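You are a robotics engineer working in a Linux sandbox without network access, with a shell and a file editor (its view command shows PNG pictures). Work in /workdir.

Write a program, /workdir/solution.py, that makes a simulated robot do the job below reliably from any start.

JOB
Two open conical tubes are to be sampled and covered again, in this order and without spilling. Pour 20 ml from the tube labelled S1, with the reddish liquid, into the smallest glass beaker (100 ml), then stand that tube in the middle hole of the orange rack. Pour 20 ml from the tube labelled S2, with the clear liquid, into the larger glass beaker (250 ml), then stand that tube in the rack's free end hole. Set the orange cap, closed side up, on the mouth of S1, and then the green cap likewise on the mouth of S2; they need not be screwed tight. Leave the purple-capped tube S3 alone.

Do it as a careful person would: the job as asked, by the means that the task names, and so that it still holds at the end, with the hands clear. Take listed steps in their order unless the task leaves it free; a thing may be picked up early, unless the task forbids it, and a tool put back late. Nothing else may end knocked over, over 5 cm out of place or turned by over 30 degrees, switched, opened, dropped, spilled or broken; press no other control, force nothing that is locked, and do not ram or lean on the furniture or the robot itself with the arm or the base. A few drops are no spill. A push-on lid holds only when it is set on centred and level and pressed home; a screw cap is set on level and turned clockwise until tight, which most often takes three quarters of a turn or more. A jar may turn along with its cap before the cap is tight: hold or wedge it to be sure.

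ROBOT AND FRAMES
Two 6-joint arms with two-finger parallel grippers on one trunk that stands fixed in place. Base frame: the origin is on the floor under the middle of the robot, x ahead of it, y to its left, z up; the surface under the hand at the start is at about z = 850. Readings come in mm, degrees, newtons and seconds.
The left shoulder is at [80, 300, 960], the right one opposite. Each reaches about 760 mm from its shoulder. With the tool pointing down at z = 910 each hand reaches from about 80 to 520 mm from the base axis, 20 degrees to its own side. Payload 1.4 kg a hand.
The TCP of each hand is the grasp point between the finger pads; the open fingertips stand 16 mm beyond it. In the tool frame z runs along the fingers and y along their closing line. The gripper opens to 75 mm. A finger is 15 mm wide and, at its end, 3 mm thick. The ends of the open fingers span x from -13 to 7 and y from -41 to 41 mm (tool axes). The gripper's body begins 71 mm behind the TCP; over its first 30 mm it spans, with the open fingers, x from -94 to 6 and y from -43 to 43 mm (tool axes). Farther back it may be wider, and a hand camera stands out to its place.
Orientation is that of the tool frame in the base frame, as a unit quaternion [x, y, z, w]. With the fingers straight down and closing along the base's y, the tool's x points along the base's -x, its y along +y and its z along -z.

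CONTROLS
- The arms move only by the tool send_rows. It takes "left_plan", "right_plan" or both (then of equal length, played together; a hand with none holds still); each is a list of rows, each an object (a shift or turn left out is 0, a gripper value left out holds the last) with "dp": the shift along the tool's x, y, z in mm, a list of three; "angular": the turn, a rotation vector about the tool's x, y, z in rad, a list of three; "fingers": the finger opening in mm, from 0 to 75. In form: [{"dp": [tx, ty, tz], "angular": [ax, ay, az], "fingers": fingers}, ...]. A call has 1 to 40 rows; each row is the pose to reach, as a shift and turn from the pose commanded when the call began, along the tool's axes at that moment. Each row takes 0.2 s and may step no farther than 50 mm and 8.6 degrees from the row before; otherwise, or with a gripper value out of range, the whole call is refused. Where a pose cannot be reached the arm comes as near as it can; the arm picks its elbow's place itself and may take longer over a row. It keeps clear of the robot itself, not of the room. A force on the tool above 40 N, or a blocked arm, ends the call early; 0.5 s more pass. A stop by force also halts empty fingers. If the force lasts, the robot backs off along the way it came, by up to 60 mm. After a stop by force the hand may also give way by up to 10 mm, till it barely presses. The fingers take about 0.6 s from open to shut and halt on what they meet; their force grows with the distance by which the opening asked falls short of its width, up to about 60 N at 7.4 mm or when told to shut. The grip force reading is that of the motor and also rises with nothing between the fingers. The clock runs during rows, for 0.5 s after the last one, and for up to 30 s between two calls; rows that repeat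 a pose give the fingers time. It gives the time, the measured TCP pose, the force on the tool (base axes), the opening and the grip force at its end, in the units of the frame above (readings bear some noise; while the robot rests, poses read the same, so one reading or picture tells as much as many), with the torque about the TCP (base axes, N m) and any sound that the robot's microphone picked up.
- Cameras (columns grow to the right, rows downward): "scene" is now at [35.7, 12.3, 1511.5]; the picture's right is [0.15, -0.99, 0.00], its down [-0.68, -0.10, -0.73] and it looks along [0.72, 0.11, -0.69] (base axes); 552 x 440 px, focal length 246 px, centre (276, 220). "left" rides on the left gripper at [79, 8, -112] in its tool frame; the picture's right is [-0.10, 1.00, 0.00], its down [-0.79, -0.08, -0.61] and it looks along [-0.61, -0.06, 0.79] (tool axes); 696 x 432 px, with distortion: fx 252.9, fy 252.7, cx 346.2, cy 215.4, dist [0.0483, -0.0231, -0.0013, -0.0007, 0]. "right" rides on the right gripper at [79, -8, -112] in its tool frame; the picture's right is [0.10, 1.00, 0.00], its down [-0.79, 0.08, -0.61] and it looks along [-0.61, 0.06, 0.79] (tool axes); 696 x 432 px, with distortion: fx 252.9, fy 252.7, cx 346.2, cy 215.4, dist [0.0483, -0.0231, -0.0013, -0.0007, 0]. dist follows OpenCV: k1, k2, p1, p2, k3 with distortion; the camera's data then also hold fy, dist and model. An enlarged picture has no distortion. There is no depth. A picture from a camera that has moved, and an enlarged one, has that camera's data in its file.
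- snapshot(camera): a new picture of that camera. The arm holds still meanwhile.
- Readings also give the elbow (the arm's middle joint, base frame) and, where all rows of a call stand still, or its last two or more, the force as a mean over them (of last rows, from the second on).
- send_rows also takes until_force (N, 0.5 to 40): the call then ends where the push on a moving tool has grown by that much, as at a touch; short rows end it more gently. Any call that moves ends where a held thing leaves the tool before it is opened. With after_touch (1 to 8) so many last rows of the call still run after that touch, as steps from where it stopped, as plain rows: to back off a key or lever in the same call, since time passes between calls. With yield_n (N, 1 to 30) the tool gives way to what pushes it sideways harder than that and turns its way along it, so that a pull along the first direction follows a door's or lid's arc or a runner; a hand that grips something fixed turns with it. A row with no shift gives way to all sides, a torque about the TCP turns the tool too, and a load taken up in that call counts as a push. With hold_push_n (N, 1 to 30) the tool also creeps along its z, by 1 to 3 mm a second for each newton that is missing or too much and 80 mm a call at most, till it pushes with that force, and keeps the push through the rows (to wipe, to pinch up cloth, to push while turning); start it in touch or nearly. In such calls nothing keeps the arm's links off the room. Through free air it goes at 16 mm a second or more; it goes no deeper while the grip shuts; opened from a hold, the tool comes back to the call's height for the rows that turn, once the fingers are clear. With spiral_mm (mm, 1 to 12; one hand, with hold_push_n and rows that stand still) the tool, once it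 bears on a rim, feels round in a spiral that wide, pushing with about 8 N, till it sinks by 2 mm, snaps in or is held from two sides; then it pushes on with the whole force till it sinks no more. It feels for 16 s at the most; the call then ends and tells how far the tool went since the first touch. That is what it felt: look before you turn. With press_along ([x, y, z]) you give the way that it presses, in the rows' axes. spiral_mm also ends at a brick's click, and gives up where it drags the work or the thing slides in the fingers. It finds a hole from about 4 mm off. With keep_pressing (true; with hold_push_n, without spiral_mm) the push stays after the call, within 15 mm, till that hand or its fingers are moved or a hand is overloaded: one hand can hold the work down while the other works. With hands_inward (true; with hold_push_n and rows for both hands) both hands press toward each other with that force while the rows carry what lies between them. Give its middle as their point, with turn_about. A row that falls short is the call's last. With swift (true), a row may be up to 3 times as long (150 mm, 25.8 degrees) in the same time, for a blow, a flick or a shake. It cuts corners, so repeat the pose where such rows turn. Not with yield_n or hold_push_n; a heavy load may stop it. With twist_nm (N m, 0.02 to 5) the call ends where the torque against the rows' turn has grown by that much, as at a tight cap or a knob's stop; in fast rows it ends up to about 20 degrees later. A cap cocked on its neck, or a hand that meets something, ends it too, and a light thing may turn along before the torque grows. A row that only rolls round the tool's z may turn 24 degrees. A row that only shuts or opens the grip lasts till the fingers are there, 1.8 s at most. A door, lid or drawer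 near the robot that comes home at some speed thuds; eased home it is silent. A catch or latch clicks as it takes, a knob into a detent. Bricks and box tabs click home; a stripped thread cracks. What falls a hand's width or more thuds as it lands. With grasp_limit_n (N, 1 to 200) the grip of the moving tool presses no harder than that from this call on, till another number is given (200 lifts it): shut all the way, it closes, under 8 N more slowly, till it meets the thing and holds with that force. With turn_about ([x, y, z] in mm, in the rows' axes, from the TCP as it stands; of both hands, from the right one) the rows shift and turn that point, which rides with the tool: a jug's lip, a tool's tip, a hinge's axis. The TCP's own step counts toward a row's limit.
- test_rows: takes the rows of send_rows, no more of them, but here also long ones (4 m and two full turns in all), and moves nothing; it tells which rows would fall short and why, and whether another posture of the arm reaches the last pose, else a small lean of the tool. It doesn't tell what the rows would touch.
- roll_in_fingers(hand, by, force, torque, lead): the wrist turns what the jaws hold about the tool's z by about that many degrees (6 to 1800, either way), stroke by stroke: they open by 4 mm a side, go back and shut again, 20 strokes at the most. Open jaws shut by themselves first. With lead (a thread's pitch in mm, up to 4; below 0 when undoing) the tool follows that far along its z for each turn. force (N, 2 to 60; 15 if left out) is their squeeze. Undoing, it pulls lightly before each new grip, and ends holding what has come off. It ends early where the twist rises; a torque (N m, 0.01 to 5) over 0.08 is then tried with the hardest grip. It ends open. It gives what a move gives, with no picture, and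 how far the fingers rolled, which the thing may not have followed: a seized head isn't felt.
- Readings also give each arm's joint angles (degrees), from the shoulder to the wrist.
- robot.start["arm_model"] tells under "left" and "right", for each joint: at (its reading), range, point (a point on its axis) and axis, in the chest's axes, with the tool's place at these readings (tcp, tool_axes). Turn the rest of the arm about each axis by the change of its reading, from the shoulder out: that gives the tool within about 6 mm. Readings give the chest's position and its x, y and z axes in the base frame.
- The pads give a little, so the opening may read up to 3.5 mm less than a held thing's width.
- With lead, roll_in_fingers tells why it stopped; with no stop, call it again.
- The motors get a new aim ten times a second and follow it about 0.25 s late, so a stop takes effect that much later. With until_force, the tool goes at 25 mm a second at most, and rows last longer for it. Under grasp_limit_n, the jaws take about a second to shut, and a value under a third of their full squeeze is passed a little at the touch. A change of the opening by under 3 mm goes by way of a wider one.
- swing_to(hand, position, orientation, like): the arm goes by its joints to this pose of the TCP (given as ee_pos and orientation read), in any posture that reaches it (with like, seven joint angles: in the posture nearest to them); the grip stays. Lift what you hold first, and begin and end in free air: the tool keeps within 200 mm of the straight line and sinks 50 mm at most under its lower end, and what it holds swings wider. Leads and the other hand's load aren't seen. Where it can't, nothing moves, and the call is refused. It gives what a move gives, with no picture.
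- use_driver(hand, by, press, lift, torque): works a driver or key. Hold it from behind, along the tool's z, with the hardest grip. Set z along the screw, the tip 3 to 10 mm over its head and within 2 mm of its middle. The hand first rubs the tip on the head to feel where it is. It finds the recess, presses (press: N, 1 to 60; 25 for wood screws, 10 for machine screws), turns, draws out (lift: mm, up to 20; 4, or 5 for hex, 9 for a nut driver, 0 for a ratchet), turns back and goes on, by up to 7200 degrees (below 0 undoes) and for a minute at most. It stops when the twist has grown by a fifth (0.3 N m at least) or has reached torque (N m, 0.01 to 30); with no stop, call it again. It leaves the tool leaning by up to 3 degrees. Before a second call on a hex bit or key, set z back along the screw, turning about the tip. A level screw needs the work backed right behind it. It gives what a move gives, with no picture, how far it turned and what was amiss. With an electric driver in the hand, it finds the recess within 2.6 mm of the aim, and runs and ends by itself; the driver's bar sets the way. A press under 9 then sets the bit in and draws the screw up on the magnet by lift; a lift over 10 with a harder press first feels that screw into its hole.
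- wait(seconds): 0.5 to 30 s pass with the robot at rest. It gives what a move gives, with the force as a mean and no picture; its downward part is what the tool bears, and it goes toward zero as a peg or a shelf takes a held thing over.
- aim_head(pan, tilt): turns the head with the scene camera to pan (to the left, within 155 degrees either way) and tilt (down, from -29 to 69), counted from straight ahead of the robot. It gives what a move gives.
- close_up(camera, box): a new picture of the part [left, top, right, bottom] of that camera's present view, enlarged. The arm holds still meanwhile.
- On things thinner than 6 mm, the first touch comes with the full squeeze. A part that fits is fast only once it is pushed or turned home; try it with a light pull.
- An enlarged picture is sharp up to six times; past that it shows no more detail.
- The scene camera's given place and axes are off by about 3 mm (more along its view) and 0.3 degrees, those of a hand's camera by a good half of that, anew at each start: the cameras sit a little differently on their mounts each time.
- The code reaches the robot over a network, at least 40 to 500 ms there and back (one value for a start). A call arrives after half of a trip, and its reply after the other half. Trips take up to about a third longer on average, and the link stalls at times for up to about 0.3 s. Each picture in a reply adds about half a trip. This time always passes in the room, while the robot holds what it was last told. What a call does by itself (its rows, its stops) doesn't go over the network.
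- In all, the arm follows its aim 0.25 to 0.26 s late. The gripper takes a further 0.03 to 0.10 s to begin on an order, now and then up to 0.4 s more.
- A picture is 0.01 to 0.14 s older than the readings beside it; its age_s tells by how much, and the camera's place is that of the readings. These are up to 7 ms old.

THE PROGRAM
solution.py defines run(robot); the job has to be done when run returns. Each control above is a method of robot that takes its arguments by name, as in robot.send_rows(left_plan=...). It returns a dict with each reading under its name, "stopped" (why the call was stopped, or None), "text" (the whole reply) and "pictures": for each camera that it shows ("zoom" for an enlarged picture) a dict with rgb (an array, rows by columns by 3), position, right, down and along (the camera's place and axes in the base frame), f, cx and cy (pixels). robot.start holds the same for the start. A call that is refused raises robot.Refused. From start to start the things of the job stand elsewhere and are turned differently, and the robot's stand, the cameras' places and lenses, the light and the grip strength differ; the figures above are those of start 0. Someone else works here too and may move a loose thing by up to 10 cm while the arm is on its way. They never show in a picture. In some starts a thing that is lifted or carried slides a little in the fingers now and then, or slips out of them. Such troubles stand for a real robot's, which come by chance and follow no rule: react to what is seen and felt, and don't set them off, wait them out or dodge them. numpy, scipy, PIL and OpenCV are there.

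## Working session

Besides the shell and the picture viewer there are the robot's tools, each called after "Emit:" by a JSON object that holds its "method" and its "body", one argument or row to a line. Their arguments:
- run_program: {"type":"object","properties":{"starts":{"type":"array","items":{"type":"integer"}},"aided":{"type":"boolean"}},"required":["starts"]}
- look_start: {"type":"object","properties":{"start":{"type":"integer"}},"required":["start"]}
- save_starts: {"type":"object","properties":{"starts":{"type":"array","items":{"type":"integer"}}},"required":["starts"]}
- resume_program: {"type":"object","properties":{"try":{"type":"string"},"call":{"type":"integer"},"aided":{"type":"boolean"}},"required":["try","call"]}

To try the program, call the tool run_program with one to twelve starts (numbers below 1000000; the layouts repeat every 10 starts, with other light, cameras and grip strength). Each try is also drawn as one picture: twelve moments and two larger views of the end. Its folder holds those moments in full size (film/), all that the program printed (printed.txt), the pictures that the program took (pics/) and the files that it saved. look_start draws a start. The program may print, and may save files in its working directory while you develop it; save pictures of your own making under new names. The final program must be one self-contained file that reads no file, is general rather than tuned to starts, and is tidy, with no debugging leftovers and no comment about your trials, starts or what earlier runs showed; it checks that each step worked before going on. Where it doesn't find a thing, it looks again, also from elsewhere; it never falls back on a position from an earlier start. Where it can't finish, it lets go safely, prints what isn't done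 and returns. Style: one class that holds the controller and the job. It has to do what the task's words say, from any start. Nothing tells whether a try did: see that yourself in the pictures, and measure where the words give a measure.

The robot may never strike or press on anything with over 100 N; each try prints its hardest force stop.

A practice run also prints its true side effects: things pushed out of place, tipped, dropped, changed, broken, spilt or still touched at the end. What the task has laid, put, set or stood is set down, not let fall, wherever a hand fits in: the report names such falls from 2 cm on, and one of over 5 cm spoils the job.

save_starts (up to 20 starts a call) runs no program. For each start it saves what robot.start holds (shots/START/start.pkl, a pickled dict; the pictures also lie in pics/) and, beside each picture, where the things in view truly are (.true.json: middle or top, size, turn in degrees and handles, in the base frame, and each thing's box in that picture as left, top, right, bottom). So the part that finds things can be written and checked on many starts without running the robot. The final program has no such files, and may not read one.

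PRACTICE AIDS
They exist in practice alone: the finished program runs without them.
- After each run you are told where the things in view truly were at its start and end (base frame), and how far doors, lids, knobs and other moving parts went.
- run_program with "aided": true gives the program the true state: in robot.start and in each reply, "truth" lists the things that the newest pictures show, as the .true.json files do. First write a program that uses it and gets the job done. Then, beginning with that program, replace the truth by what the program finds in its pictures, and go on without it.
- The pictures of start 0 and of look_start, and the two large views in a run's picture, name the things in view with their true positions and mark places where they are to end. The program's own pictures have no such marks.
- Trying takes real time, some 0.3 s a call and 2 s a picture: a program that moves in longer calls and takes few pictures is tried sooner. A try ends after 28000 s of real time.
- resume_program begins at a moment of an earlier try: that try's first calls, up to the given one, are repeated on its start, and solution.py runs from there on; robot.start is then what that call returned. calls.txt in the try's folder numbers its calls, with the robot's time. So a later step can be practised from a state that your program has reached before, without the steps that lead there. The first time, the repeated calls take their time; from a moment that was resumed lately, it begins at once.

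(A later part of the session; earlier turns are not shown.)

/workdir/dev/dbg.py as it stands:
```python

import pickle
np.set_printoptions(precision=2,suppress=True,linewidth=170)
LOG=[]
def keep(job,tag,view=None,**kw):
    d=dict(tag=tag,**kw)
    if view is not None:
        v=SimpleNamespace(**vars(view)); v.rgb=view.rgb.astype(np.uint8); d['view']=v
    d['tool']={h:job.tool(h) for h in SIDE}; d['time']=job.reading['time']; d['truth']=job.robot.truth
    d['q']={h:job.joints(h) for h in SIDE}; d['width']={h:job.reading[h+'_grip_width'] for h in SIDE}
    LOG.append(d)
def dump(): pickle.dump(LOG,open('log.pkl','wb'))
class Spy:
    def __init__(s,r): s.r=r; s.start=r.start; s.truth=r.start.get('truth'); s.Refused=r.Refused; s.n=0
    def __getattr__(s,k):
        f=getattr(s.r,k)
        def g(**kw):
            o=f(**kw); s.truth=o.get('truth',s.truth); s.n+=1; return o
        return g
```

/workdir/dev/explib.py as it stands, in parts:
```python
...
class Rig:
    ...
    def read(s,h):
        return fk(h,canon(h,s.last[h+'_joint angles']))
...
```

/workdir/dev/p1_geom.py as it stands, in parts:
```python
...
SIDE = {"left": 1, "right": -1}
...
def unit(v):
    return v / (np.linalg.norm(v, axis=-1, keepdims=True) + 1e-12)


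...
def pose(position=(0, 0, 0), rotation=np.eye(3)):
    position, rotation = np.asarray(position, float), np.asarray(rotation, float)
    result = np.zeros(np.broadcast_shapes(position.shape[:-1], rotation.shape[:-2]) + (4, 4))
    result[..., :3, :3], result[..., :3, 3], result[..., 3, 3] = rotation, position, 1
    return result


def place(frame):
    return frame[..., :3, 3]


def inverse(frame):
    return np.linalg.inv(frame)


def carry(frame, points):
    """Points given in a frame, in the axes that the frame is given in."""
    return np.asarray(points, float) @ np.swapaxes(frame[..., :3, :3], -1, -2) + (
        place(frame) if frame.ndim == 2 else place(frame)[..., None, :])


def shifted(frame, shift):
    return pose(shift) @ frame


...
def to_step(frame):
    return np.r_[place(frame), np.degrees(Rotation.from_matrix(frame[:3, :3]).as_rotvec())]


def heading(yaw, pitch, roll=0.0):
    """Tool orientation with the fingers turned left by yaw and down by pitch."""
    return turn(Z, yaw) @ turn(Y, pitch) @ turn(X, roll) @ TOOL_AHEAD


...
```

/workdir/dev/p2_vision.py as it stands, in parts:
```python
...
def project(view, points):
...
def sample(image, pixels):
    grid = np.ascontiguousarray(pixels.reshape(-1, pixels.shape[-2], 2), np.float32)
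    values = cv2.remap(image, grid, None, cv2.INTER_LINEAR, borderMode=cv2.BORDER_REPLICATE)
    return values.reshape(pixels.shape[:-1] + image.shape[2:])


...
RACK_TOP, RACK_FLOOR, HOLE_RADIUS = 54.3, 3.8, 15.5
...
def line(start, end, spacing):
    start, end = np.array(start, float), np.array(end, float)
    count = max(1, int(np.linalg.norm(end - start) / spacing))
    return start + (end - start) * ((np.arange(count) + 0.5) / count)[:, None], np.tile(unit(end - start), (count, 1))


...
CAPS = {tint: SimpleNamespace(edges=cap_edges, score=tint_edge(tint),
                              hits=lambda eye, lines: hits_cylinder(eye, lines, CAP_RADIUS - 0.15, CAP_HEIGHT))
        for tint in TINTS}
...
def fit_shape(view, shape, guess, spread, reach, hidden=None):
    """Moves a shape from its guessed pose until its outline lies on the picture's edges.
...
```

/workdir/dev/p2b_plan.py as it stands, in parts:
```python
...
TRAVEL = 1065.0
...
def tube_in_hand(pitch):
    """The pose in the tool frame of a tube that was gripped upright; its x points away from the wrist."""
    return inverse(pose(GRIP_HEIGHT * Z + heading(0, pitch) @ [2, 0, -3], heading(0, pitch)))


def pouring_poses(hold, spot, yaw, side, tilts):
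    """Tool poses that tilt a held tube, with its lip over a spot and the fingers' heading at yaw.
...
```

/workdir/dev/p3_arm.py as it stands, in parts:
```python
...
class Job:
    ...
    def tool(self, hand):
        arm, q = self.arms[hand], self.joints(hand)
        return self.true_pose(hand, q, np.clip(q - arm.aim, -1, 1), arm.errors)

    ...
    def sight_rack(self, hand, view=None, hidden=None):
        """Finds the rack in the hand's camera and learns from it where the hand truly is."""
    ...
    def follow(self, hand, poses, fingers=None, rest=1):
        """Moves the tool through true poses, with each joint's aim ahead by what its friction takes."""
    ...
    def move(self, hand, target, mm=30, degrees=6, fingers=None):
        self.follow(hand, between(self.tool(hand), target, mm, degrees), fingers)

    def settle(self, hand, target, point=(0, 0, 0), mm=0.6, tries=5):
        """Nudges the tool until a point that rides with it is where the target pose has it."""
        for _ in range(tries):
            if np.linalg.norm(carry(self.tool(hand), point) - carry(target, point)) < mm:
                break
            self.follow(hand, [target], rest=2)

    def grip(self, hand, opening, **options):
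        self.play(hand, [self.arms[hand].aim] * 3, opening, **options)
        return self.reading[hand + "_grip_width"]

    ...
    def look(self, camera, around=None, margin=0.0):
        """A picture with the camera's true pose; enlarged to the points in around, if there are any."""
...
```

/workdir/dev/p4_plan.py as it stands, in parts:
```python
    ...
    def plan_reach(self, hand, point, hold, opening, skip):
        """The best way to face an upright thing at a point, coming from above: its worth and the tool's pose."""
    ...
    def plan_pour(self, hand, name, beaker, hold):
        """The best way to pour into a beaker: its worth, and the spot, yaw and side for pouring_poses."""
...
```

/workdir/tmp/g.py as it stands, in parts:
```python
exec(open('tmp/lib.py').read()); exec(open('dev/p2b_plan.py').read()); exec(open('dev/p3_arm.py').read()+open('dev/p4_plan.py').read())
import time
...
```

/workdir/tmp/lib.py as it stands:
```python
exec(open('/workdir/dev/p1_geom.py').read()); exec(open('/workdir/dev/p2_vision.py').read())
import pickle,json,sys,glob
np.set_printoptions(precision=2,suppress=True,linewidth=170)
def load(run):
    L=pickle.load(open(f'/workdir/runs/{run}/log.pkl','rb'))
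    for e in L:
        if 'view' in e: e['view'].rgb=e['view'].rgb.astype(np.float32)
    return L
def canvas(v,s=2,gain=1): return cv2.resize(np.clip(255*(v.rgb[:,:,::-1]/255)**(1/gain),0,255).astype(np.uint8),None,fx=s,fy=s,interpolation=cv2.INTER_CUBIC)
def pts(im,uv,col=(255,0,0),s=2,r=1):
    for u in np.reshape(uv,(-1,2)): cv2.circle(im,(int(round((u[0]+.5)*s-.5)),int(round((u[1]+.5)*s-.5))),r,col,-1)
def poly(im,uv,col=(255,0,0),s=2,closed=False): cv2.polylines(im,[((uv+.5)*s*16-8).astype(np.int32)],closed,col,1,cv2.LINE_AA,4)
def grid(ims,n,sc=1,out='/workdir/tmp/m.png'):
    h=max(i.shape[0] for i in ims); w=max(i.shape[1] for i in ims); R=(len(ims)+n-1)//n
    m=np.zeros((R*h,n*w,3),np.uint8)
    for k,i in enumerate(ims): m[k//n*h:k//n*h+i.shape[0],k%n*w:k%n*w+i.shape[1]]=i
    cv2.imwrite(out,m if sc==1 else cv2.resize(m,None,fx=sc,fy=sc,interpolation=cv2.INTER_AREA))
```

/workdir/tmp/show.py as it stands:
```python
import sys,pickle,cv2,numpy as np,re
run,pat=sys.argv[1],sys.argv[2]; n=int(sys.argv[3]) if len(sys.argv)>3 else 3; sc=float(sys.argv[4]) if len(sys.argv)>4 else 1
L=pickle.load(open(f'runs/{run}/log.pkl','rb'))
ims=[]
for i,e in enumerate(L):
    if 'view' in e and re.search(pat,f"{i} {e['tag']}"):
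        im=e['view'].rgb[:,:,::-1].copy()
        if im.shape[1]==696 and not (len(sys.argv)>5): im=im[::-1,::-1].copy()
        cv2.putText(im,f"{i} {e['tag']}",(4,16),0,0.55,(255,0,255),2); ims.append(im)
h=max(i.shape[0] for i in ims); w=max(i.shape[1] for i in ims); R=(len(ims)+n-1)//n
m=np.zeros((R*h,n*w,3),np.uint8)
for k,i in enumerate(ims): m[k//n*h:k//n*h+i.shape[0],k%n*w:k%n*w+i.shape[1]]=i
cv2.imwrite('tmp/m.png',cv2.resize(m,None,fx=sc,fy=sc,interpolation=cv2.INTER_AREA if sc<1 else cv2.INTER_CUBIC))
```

View /workdir/tmp/m.png

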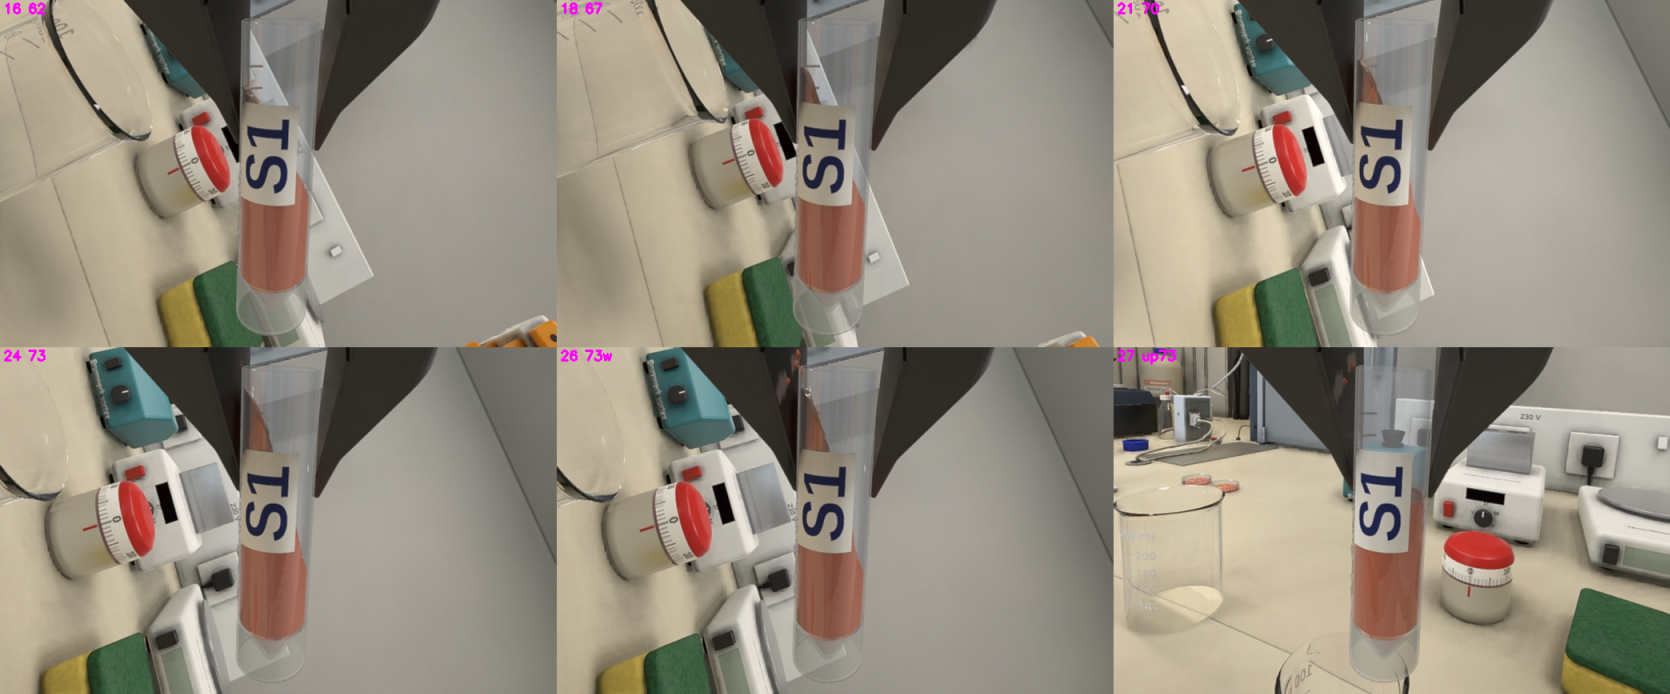

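```bash
cd /workdir
cat > dev/e5.py <<'EOF'
def note(self,what,hand,view,shape,fit):
    print(what,hand,fit.count,round(fit.share,2),to_step(inverse(self.rack)@fit.frame))
Job.note=note
def near(T,name,p):
    c=[t for t in T if t['name']==name]
    return min(c,key=lambda t:np.linalg.norm(np.array(t['centre'])-p))
def truth_things(j,T):
    c=np.array([t for t in T if t['name']=='tube rack'][0]['centre']); c[2]=850; j.rack=pose(c)
    tb=sorted([t['centre'] for t in T if t['name']=='sample tube' and t['centre'][2]<908],key=lambda c:c[1])
    bk=[t['centre'] for t in sorted([t for t in T if t['name']=='beaker'],key=lambda t:t['size'][0])]
    def th(p,r,h): return SimpleNamespace(frame=pose([p[0],p[1],850]),radius=r,height=h)
    j.things={'S1':th(tb[0],14.3,113),'S2':th(tb[1],14.3,113),'small beaker':th(bk[0],27.5,71),'large beaker':th(bk[1],37.5,96),'S3':th(c+[0,-84,0],17.5,120),'orange':th(c+[30,180,0],17.4,12),'green':th(c+[50,250,0],17.4,12)}
def calib(j,h):
    s=SIDE[h]; c=place(j.rack)
    for off,dy,pi,ro in (((-110,s*130,190),0,62,0),((-70,s*60,190),-s*25,66,-s*35),((-40,s*100,230),0,45,-s*70),((-130,s*90,190),s*10,30,0),((-90,s*130,220),-s*10,40,s*65),((-90,s*110,210),s*15,45,0)):
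        P=c+off; yaw=np.degrees(np.arctan2(P[1]-300*s,P[0]-60))+dy
        j.move(h,pose(P,heading(yaw,pi,ro))); j.sight_rack(h); keep(j,'calib',j.views[h],hand=h)
    print(j.arms[h].errors)
def park(j,h): j.move(h,pose([330,360*SIDE[h],1060],heading(10*SIDE[h],50)))
BODY=np.array([[x,y,z] for x in(-16,16) for y in(-16,16) for z in (0,113)])
def tube(j,h,name,bk,hole):
    robot=j.robot; hold=tube_in_hand(28)
    w,G=j.plan_reach(h,place(j.things[name].frame),hold,70,[name]); print('grasp worth',w)
    up=lambda T,z=TRAVEL: shifted(T,[0,0,z-place(T)[2]])
    j.move(h,up(G),fingers=70); j.move(h,shifted(G,[0,0,55])); keep(j,name+' pre',j.look(h),hand=h); keep(j,name+' prez',j.look(h,carry(j.things[name].frame,BODY),.1),hand=h)
    j.move(h,G,12); j.settle(h,G); print('grasp',to_step(inverse(G)@j.tool(h)))
    hold=inverse(j.tool(h))@pose(place(j.things[name].frame),(G@hold)[:3,:3])
    keep(j,name+' at',j.look(h),hand=h,hold=hold); keep(j,name+' atz',j.look(h,carry(j.things[name].frame,BODY),.1),hand=h,hold=hold)
    print('width',j.grip(h,0,grasp_limit_n=25),j.grip(h,None),j.reading[h+'_grasp_force'])
    def pics(tag,scene=False,wide=False):
        if wide: keep(j,name+' '+tag+' wide',j.look(h),hand=h,hold=hold)
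        keep(j,name+' '+tag,j.look(h,carry(j.tool(h)@hold,BODY),.1),hold=hold,hand=h)
        if scene: keep(j,name+' '+tag+' scene',j.look('scene',np.vstack([carry(j.tool(h)@hold,BODY),place(j.things[bk].frame)]),.2),hold=hold)
        t=near(robot.truth,'sample tube',carry(j.tool(h)@hold,[0,0,56.5]))
        print(tag,j.reading['time'],'model',carry(j.tool(h)@hold,[0,0,56.5]),np.degrees(np.arccos((j.tool(h)@hold)[2,2])).round(1),'true',t['centre'],t['tilt'],t['yaw'])
    pics('gripped')
    j.move(h,up(G),15); pics('lifted')
    w,way=j.plan_pour(h,name,bk,hold); print('pour',w,way)
    def tilt(a,b,step):
        n=int(np.ceil(abs(b-a)/step)); j.follow(h,pouring_poses(hold,*way,np.linspace(a,b,n+1)[1:]))
    j.move(h,pouring_poses(hold,*way,[0])[0],20); pics('over')
    tilt(0,56,4); pics('56',True,True)
    tilt(56,68,2); tilt(68,75,.4); pics('75',True,True); robot.wait(seconds=2); pics('75w'); tilt(75,0,4); pics('up75')
    tilt(0,68,4); tilt(68,74,1); tilt(74,79,.4); robot.wait(seconds=2); pics('79'); tilt(79,0,4); pics('up79')
    tilt(0,72,4); tilt(72,78,1); tilt(78,82,.4); robot.wait(seconds=2); pics('82',True); tilt(82,0,4); pics('up82')
    P=carry(j.rack,[0,hole,RACK_FLOOR]); w,I=j.plan_reach(h,P,hold,44,[name]); print('insert',w)
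    j.move(h,up(I),20); j.move(h,shifted(I,[0,0,62]),15); j.settle(h,shifted(I,[0,0,62]))
    fit=j.sight_rack(h); keep(j,name+' hole',j.views[h],hand=h,hold=hold); pics('holez')
    t=near(robot.truth,'sample tube',carry(j.tool(h)@hold,[0,0,56.5]))
    err=np.array(t['centre'])-carry(j.tool(h)@hold,[0,0,56.5]); I=shifted(I,-err)
    j.move(h,shifted(I,[0,0,56]),5); j.settle(h,shifted(I,[0,0,56]),place(hold)); pics('lip')
    j.move(h,shifted(I,[0,0,40]),3); print('in',to_step(j.tool(h)@inverse(shifted(I,[0,0,40])))[3:],place(j.tool(h))-place(I),j.reading[h+'_wrist_force'])
    j.move(h,shifted(I,[0,0,-1]),5); print('down',place(j.tool(h))-place(I),j.reading[h+'_wrist_force']); pics('down',False,True)
    j.grip(h,44); j.move(h,up(j.tool(h)),15)
    print('stood',near(robot.truth,'sample tube',P+56*Z),P)
    j.things[name].frame=pose(P); park(j,h)
def cap(j,h,name,tubename):
    robot=j.robot; c=place(j.things[name].frame)
    R=heading(0,58); hold=inverse(pose([0,0,2]+R@[-7,0,-16]+[-1,0,0],R))
    w,G=j.plan_reach(h,c,hold,60,[name]); print('cap',w)
    up=lambda T,z=1030: shifted(T,[0,0,z-place(T)[2]])
    B=BODY*[1.3,1.3,.11]
    j.move(h,up(G),fingers=60); j.move(h,shifted(G,[0,0,40])); keep(j,name+' pre',j.look(h),hand=h); v=j.look(h,c+B,.5); keep(j,name+' prez',v,hand=h)
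    fit=fit_shape(v,CAPS[name],pose(c),[5,5,.5,.2,.2,.01],30); print(fit.count,fit.share,place(fit.frame)-c); G=shifted(G,(place(fit.frame)-c)*[1,1,0])
    j.move(h,shifted(G,[0,0,12]),10); j.settle(h,shifted(G,[0,0,12])); j.move(h,G,4); j.settle(h,G); keep(j,name+' at',j.look(h,c+B,.5),hand=h)
    print('width',j.grip(h,0,grasp_limit_n=15),j.grip(h,None),j.reading[h+'_grasp_force'])
    j.move(h,up(G),15); v=j.look(h,carry(j.tool(h)@hold,B),.3); keep(j,name+' held',v,hand=h,hold=hold)
    t=near(robot.truth,'tube cap',carry(j.tool(h)@hold,[0,0,6])); print('model',carry(j.tool(h)@hold,[0,0,6]),t)
    m=place(j.things[tubename].frame)+113*Z; tt=near(robot.truth,'sample tube',m-56*Z); m[:2]=tt['centre'][:2]
    w,I=j.plan_reach(h,m,hold,50,[name,tubename]); print('on',w)
    j.move(h,up(I)); j.move(h,shifted(I,[0,0,24]),10); j.settle(h,shifted(I,[0,0,24])); j.sight_rack(h); keep(j,name+' above',j.views[h],hand=h,hold=hold)
    for dz in (24,6):
        j.move(h,shifted(I,[0,0,dz]),5); j.settle(h,shifted(I,[0,0,dz]),place(hold))
        keep(j,name+f' above{dz}',j.look(h,np.vstack([carry(j.tool(h)@hold,B),m+B-25*Z]),.2),hand=h,hold=hold)
        t=near(robot.truth,'tube cap',carry(j.tool(h)@hold,[0,0,6])); err=np.array(t['centre'])-carry(j.tool(h)@hold,[0,0,6]); print('err',err,t['tilt'])
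        if dz==24: I=shifted(I,-err)
    for dz in (2,-2,-5,-8,-11):
        j.move(h,shifted(I,[0,0,dz]),2); t=near(robot.truth,'tube cap',m); print(dz,place(j.tool(h))-place(I),j.reading[h+'_wrist_force'],t['centre'],t['tilt'])
    keep(j,name+' on',j.look(h,m+B,.5),hand=h,hold=hold)
    j.grip(h,50); j.move(h,up(j.tool(h)),10); keep(j,name+' off',j.look(h,m+B,.5),hand=h); print(near(robot.truth,'tube cap',m),near(robot.truth,'sample tube',m-56*Z))
    j.things[name].frame=pose(m-5*Z)
def survey(j):
    v=j.look('scene'); keep(j,'scene',v)
    for y in (-150,120): keep(j,'survey',j.look('scene',np.array([[x,y+d,z] for x in (400,700) for d in (-180,180) for z in (850,960)])))
    for n,t in j.things.items(): keep(j,'see '+n,j.look('scene',carry(t.frame,BODY*[2,2,1])))
def run(robot):
    robot=Spy(robot); j=Job(robot); T=robot.start['truth']
    try:
        robot.aim_head(pan=0,tilt=48)
        for h in SIDE:
            j.move(h,shifted(j.tool(h),[0,0,70])); park(j,h)
        j.look('scene'); truth_things(j,robot.truth); survey(j)
        calib(j,'right'); tube(j,'right','S1','small beaker',0)
        calib(j,'left'); tube(j,'left','S2','large beaker',84)
        cap(j,'left','orange','S1'); cap(j,'left','green','S2'); park(j,'left'); survey(j)
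        print('calls',robot.n)
    finally: dump()
EOF
cat > build.sh <<'EOF'
#!/bin/bash
cd /workdir/dev; cat "$@" > ../solution.py
EOF
chmod +x build.sh; ./build.sh p1_geom.py p2_vision.py p2b_plan.py p3_arm.py p4_plan.py dbg.py e5.py; python -c "import ast;ast.parse(open('solution.py').read())"
```

```text
(no output)
```

Emit:
{"method": "run_program", "body": {
  "starts": [7],
  "aided": true
}}

```text
start 7: the program crashed; ended at 278 s after 170 calls; force stops 0; side effects: sample is still touched; picture: runs/009_start7/film.png
truly, at the start (base frame, mm): sample tube middle [531.0, -212.0, 906.0], turned 173.0 degrees; beaker middle [589.0, -108.0, 886.0], turned -177.0 degrees; tube rack hole 3 top [430.0, 0.0, 854.0], turned -90.0 degrees; sample tube middle [541.0, 204.0, 906.0], turned -24.0 degrees; beaker middle [651.0, 91.0, 898.0], turned -77.0 degrees; tube rack hole 1 top [430.0, 84.0, 854.0], turned -90.0 degrees; tube cap middle [460.0, 180.0, 856.0], turned -90.0 degrees; tube cap middle [480.0, 250.0, 856.0], turned -90.0 degrees; sample tube middle [430.0, -84.0, 910.0], turned -90.0 degrees; tube cap middle [430.0, -84.0, 964.0], turned -90.0 degrees; tube rack middle [430.0, 0.0, 877.0], turned -90.0 degrees; tip drawer middle [575.0, 500.0, 716.0], slid to 0.0 (shut 0.0, open 380.0); sponge middle [750.0, -240.0, 866.0]; lab cleaner bottle trigger middle [743.0, -345.0, 1030.0], turned to -0.0 degrees (shut 0.0, open 20.0); lab cleaner bottle middle [770.0, -360.0, 962.0], turned -30.0 degrees; pipette stand middle [740.0, 500.0, 959.0], turned -90.0 degrees
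truly, at the end (base frame, mm): sample tube middle [452.0, -15.0, 910.0], turned -176.0 degrees; beaker middle [589.0, -108.0, 886.0], turned -177.0 degrees; tube rack hole 3 top [450.0, -15.0, 854.0], turned -96.0 degrees; sample tube middle [454.0, 72.0, 960.0], turned -32.0 degrees; beaker middle [651.0, 91.0, 898.0], turned -77.0 degrees; tube rack hole 1 top [459.0, 69.0, 854.0], turned -96.0 degrees; tube rack middle [450.0, -15.0, 877.0], turned -96.0 degrees; tube cap middle [442.0, -99.0, 964.0], turned -96.0 degrees; sample tube middle [442.0, -99.0, 910.0], turned -96.0 degrees; dial middle [780.0, -130.0, 898.0], turned to 0.0 degrees (shut 0.0, open 355.0); kitchen timer middle [780.0, -130.0, 867.0], turned -90.0 degrees; lab cleaner bottle trigger middle [743.0, -345.0, 1030.0], turned to -0.0 degrees (shut 0.0, open 20.0); sponge middle [750.0, -240.0, 866.0]
truly, parts that move: tip drawer slides from 0 (shut) to 380 (open) mm: 0 at the start, 0 to 0 on the way, 0 at the end; lab cleaner bottle trigger turns from 0 (shut) to 20 (open) degrees: -0 at the start, -0 to -0 on the way, -0 at the end; dial turns from 0 (shut) to 355 (open) degrees: 0 at the start, 0 to 0 on the way, 0 at the end; pipette plunger slides from 0 (shut) to 14 (open) mm: -0 at the start, -0 to -0 on the way, -0 at the end; heater dial turns from 0 (shut) to 140 (open) degrees: 0 at the start, 0 to 0 on the way, 0 at the end; heater switch turns from 0 (shut) to 24 (open) degrees: -0 at the start, -0 to -0 on the way, -0 at the end; vortex speed dial turns from 0 (shut) to 120 (open) degrees: 0 at the start, 0 to 0 on the way, 0 at the end; vortex switch turns from 0 (shut) to 24 (open) degrees: -0 at the start, -0 to -0 on the way, -0 at the end
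over 195.1 model [ 645.62  112.47 1048.84] 0.5 true [644.0, 113.0, 1049.0] 1 -28.0
56 199.0 model [677.29 145.33 958.92] 55.4 true [678.0, 150.0, 961.0] 54 -53.0
75 206.5 model [692.86 136.57 976.34] 74.5 true [694.0, 142.0, 978.0] 74 -56.0
75w 206.5 model [692.86 136.57 976.34] 74.5 true [694.0, 141.0, 978.0] 74 -56.0
up75 215.0 model [ 646.36  109.7  1045.58] 0.5 true [643.0, 109.0, 1044.0] 3 -22.0
79 225.1 model [696.8  137.12 986.6 ] 79.1 true [698.0, 141.0, 988.0] 77 -58.0
up79 232.9 model [ 646.66  109.44 1049.84] 0.1 true [644.0, 110.0, 1049.0] 3 -22.0
82 242.5 model [698.26 132.34 991.99] 82.0 true [700.0, 137.0, 995.0] 80 -58.0
up82 250.8 model [ 646.82  110.55 1051.21] 0.1 true [644.0, 111.0, 1051.0] 3 -22.0
insert 7.8048685260333315
rack left 101 0.7 [-0.42  1.02 -1.05  0.15 -0.32  0.5 ]
holez 263.4 model [430.2   85.33 971.91] 0.2 true [427.0, 88.0, 969.0] 3 -33.0
lip 271.6 model [433.48  80.67 969.83] 0.2 true [431.0, 85.0, 967.0] 3 -32.0
in [-1.05 -2.14  0.34] [ 5.09 -2.28 51.45] [0.0, -0.4, 3.5]
STOP time: 277.9
left_ee_pos: [450.8, 70.6, 980.6]
left_orientation: [0.193, 0.777, -0.164, 0.576]
left_wrist_force: [-1.2, 0.8, 7.5]
left_wrist_torque: [0.04, 0.08, -0.07]
left_grip_width: 26.7
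left_grasp_force: 22.2
left_joint angles: [30.4, 0.2, 0.0, 135.4, -29.1, 90.6, 2.1]
left_elbow: [78.0, 290.0,  [-0.21 -2.13 -1.77 -6.37 -0.34 -0.06]
Traceback (most recent call last):
  File "solution.py", line 741, in run
    calib(j,'left'); tube(j,'left','S2','large beaker',84)
                     ~~~~^^^^^^^^^^^^^^^^^^^^^^^^^^^^^^^^^
  File "solution.py", line 700, in tube
    j.move(h,shifted(I,[0,0,-1]),5); print('down',place(j.tool(h))-place(I),j.reading[h+'_wrist_force']); pics('down',False,True)
    ~~~~~~^^^^^^^^^^^^^^^^^^^^^^^^^
  File "solution.py", line 545, in move
    self.follow(hand, between(self.tool(hand), target, mm, degrees), fingers)
    ~~~~~~~~~~~^^^^^^^^^^^^^^^^^^^^^^^^^^^^^^^^^^^^^^^^^^^^^^^^^^^^^^^^^^^^^^
  File "solution.py", line 538, in follow
    self.play(hand, aims + [aims[-1]] * rest, fingers)
    ~~~~~~~~~^^^^^^^^^^^^^^^^^^^^^^^^^^^^^^^^^^^^^^^^^
  File "solution.py", line 524, in play
    raise Trouble(f"the {hand} arm was stopped: {self.reading['stopped']}")
<run_path>.Trouble: the left arm was stopped: None
```

```bash
cd /workdir && head -50 runs/009_start7/printed.txt | cut -c1-200; python tmp/show.py 009_start7 'S1 (pre|at|atz|lifted|56|75|75w|up75|79|up79|82|up82|hole|lip|down)$' 4 0.7
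```

```text
rack right 207 0.88 [-10.83  -5.85 -12.17   1.99   5.21  -3.26]
rack right 184 0.84 [-0.98 -0.1   0.05 -0.15  0.36 -0.05]
rack right 84 0.79 [-0.95  1.65  1.32  0.11  0.28  0.33]
rack right 193 0.82 [ 0.1  -1.84  1.48 -0.26 -0.17 -1.17]
rack right 114 0.7 [ 3.16 -1.36 -0.17  0.24 -0.43 -0.02]
rack right 183 0.91 [ 0.58 -0.99 -0.57 -0.02 -0.62 -0.3 ]
[  0.21  -0.55  -0.21  -2.24   2.35  -5.01 -13.65   8.98  -1.71  -1.77  -1.09   0.28  -0.3    0.2    0.17]
grasp worth 22.0
grasp [ 1.64  0.73  0.52 -0.02  0.28 -0.  ]
width 27.9 27.9 21.1
gripped 54.9 model [ 531.11 -212.08  907.37] 0.1 true [531.0, -212.0, 907.0] 0 174.0
lifted 58.4 model [ 531.35 -213.66 1047.57] 0.1 true [531.0, -212.0, 1047.0] 0 173.0
pour 16.011830486376265 (array([ 589., -108.,  949.]), np.float64(19.94831327916716), -48)
over 61.9 model [ 571.92 -100.24 1049.09] 0.2 true [571.0, -100.0, 1048.0] 0 -177.0
56 65.9 model [570.4  -51.53 931.13] 55.7 true [570.0, -49.0, 933.0] 56 151.0
75 73.2 model [591.09 -45.97 941.21] 74.7 true [591.0, -43.0, 943.0] 75 151.0
75w 73.2 model [591.09 -45.97 941.21] 74.7 true [591.0, -43.0, 943.0] 75 151.0
up75 81.6 model [ 571.29  -99.73 1044.22] 1.1 true [570.0, -99.0, 1044.0] 1 -177.0
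79 91.7 model [597.32 -45.1  950.05] 78.7 true [597.0, -43.0, 952.0] 79 154.0
up79 99.5 model [ 572.03  -99.85 1050.6 ] 0.1 true [571.0, -99.0, 1049.0] 0 -177.0
82 109.2 model [600.11 -44.25 955.01] 82.0 true [600.0, -42.0, 958.0] 81 156.0
up82 117.5 model [ 571.91  -99.63 1051.95] 0.1 true [570.0, -99.0, 1050.0] 1 -174.0
insert 4.982716144765325
rack right 93 0.85 [-1.47 -1.33  0.4  -0.17 -0.22 -0.82]
holez 127.2 model [430.62   0.53 972.12] 0.2 true [427.0, 0.0, 970.0] 1 -170.0
lip 135.4 model [432.63   0.3  968.53] 0.1 true [429.0, -1.0, 966.0] 1 -170.0
in [ 0.13 -0.07  0.09] [-0.06 -0.25 40.09] [-0.5, -0.1, 1.4]
down [0.01 1.11 1.14] [-1.4, -0.2, 3.0]
down 141.2 model [433.67   1.72 913.58] 0.4 true [430.0, 0.0, 911.0] 1 -170.0
stood {'name': 'sample tube', 'centre': [431.0, 0.0, 910.0], 'size': [29.0, 28.0, 113.0], 'yaw': -170.0, 'tilt': 0, 'foot_top_z': [854.0, 967.0]} [430.    0.  853.8]
rack left 199 0.87 [ 3.7  -3.56  3.54 -0.99  0.43  1.27]
rack left 182 0.84 [-1.27  1.16 -1.4   0.15  0.45  0.09]
rack left 97 0.84 [ 1.77  0.26 -0.23 -0.21  0.22  0.07]
rack left 197 0.82 [ 0.59  1.94  3.59 -0.27 -0.1   1.39]
rack left 139 0.83 [ 2.44  3.66 -0.17 -0.06 -0.26  0.36]
rack left 182 0.88 [ 0.17  0.96  0.62  0.1  -0.51  0.28]
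[ 0.58 -0.47  0.3   0.72  0.41  2.42  0.53 -4.82 -1.12  1.24  0.83  0.16 -0.23 -0.03 -0.04]
grasp worth 22.0
grasp [-0.3   0.06  0.17 -0.08 -0.11  0.01]
width 27.8 27.8 20.4
gripped 187.8 model [541.01 202.51 906.85] 0.5 true [541.0, 203.0, 907.0] 0 -23.0
lifted 191.3 model [ 538.41  204.91 1043.82] 1.1 true [538.0, 205.0, 1043.0] 1 -23.0
pour 15.3 (array([651.,  91., 984.]), np.float64(-19.47552464370563), -56)
over 195.1 model [ 645.62  112.47 1048.84] 0.5 true [644.0, 113.0, 1049.0] 1 -28.0
56 199.0 model [677.29 145.33 958.92] 55.4 true [678.0, 150.0, 961.0] 54 -53.0
75 206.5 model [692.86 136.57 976.34] 74.5 true [694.0, 142.0, 978.0] 74 -56.0
75w 206.5 model [692.86 136.57 976.34] 74.5 true [694.0, 141.0, 978.0] 74 -56.0
up75 215.0 model [ 646.36  109.7  1045.58] 0.5 true [643.0, 109.0, 1044.0] 3 -22.0
79 225.1 model [696.8  137.12 986.6 ] 79.1 true [698.0, 141.0, 988.0] 77 -58.0
up79 232.9 model [ 646.66  109.44 1049.84] 0.1 true [644.0, 110.0, 1049.0] 3 -22.0
```

View /workdir/tmp/m.png

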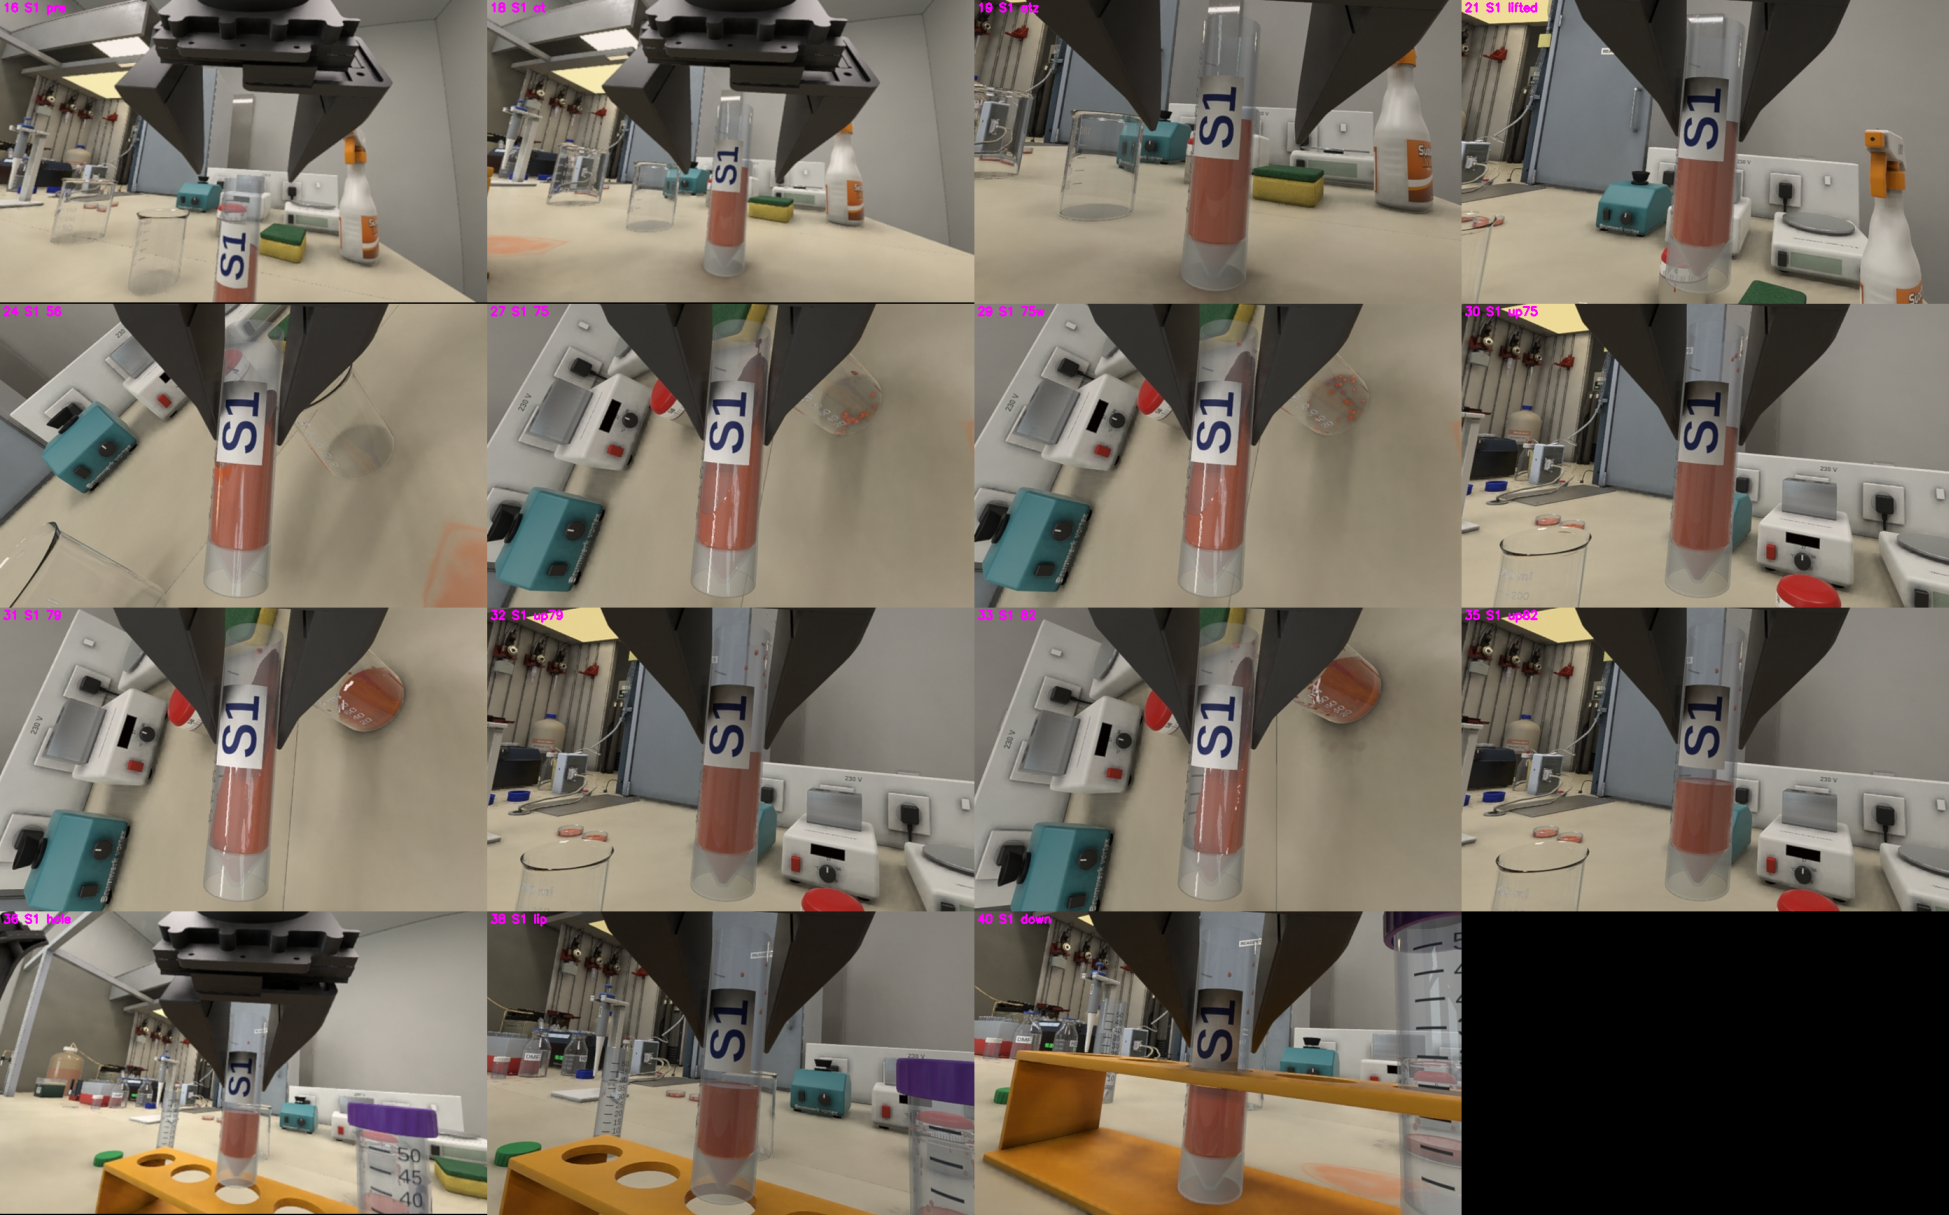

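```bash
cd /workdir && python tmp/show.py 009_start7 'S2 (prez|atz|lifted|over|56|75w|up75|up79|82|up82|hole|lip)$' 3 0.9
```

```text
(no output)
```

View /workdir/tmp/m.png

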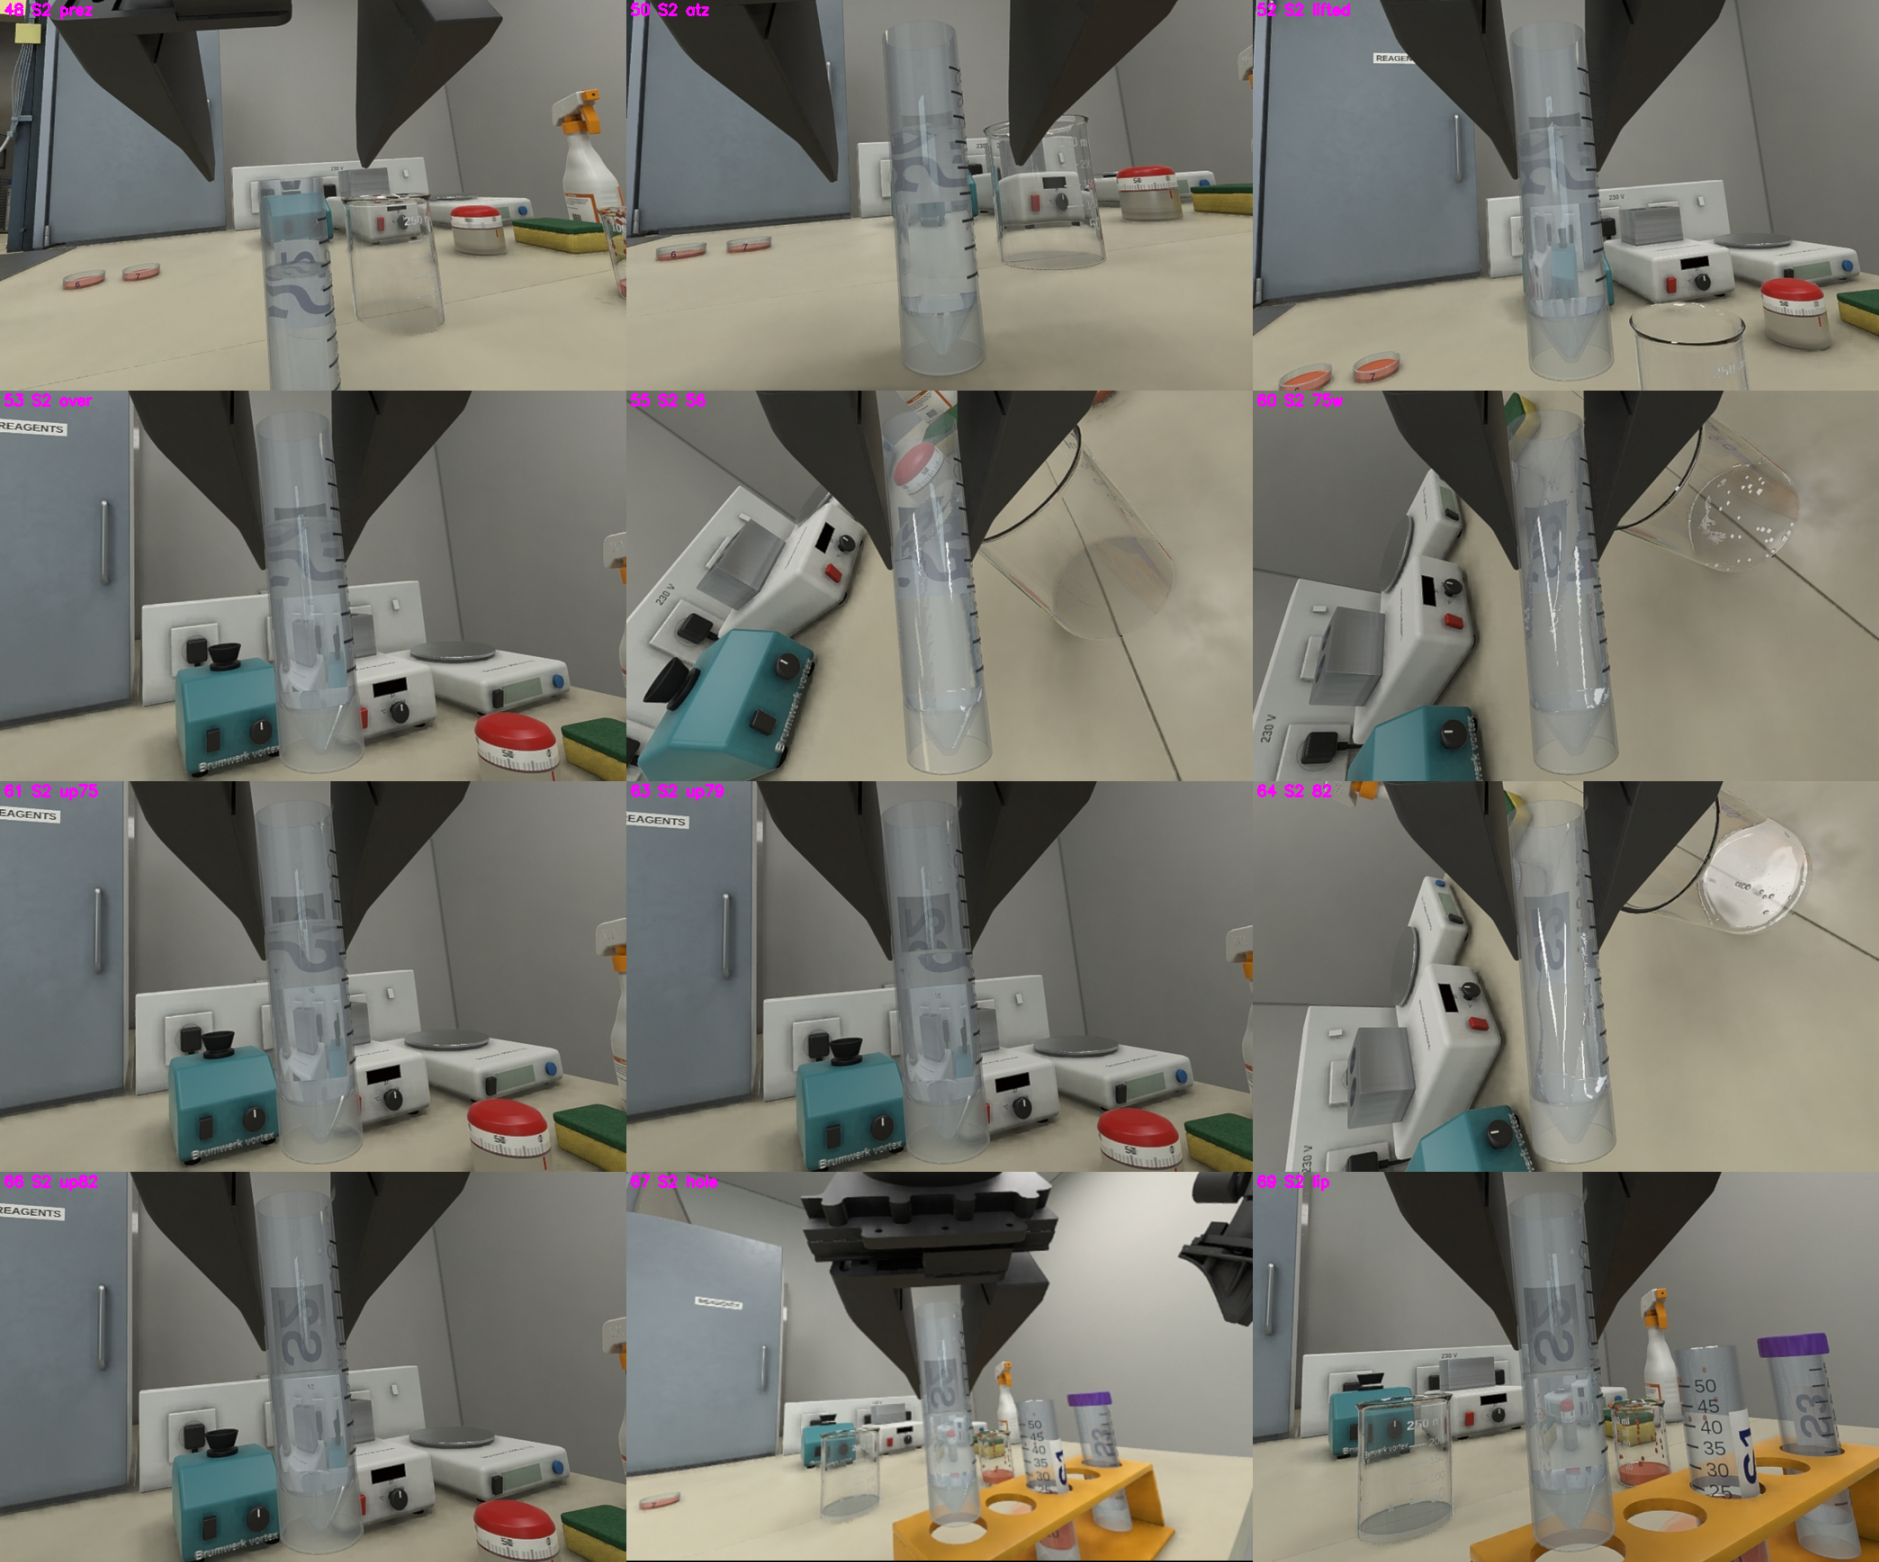

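```bash
cd /workdir && cat > tmp/i.py <<'EOF'
exec(open('tmp/lib.py').read())
import re
L=load(sys.argv[1]); ims=[]
def strip(v,T,s=6,w=19):
    eye=carry(inverse(T),place(v.frame)); f=unit(eye*[1,1,0]); r=np.cross(Z,f)
    u,z=np.meshgrid(np.arange(-w,w,1/s),np.arange(122,-8,-1/s))
    return sample(v.rgb,project(v,carry(T,u[...,None]*r+z[...,None]*Z)))
for i,e in enumerate(L):
    if 'hold' in e and re.search(sys.argv[2],e['tag']):
        im=strip(e['view'],e['tool'][e['hand']]@e['hold'],7)[:,:,::-1]
        im=np.clip((im-40)*1.6,0,255).astype(np.uint8).copy()
        for z in range(0,121,10): y=int((122-z)*7); cv2.line(im,(0,y),(8,y),(0,255,255)); cv2.putText(im,str(z),(8,y+4),0,.35,(0,255,255))
        cv2.putText(im,e['tag'],(30,14),0,.5,(255,0,255),2); ims.append(im)
grid(ims,8)
EOF
python tmp/i.py 009_start7 'S2 (atz|gripped|lifted|over|up75|up79|up82|lip)$'
```

```text
(no output)
```

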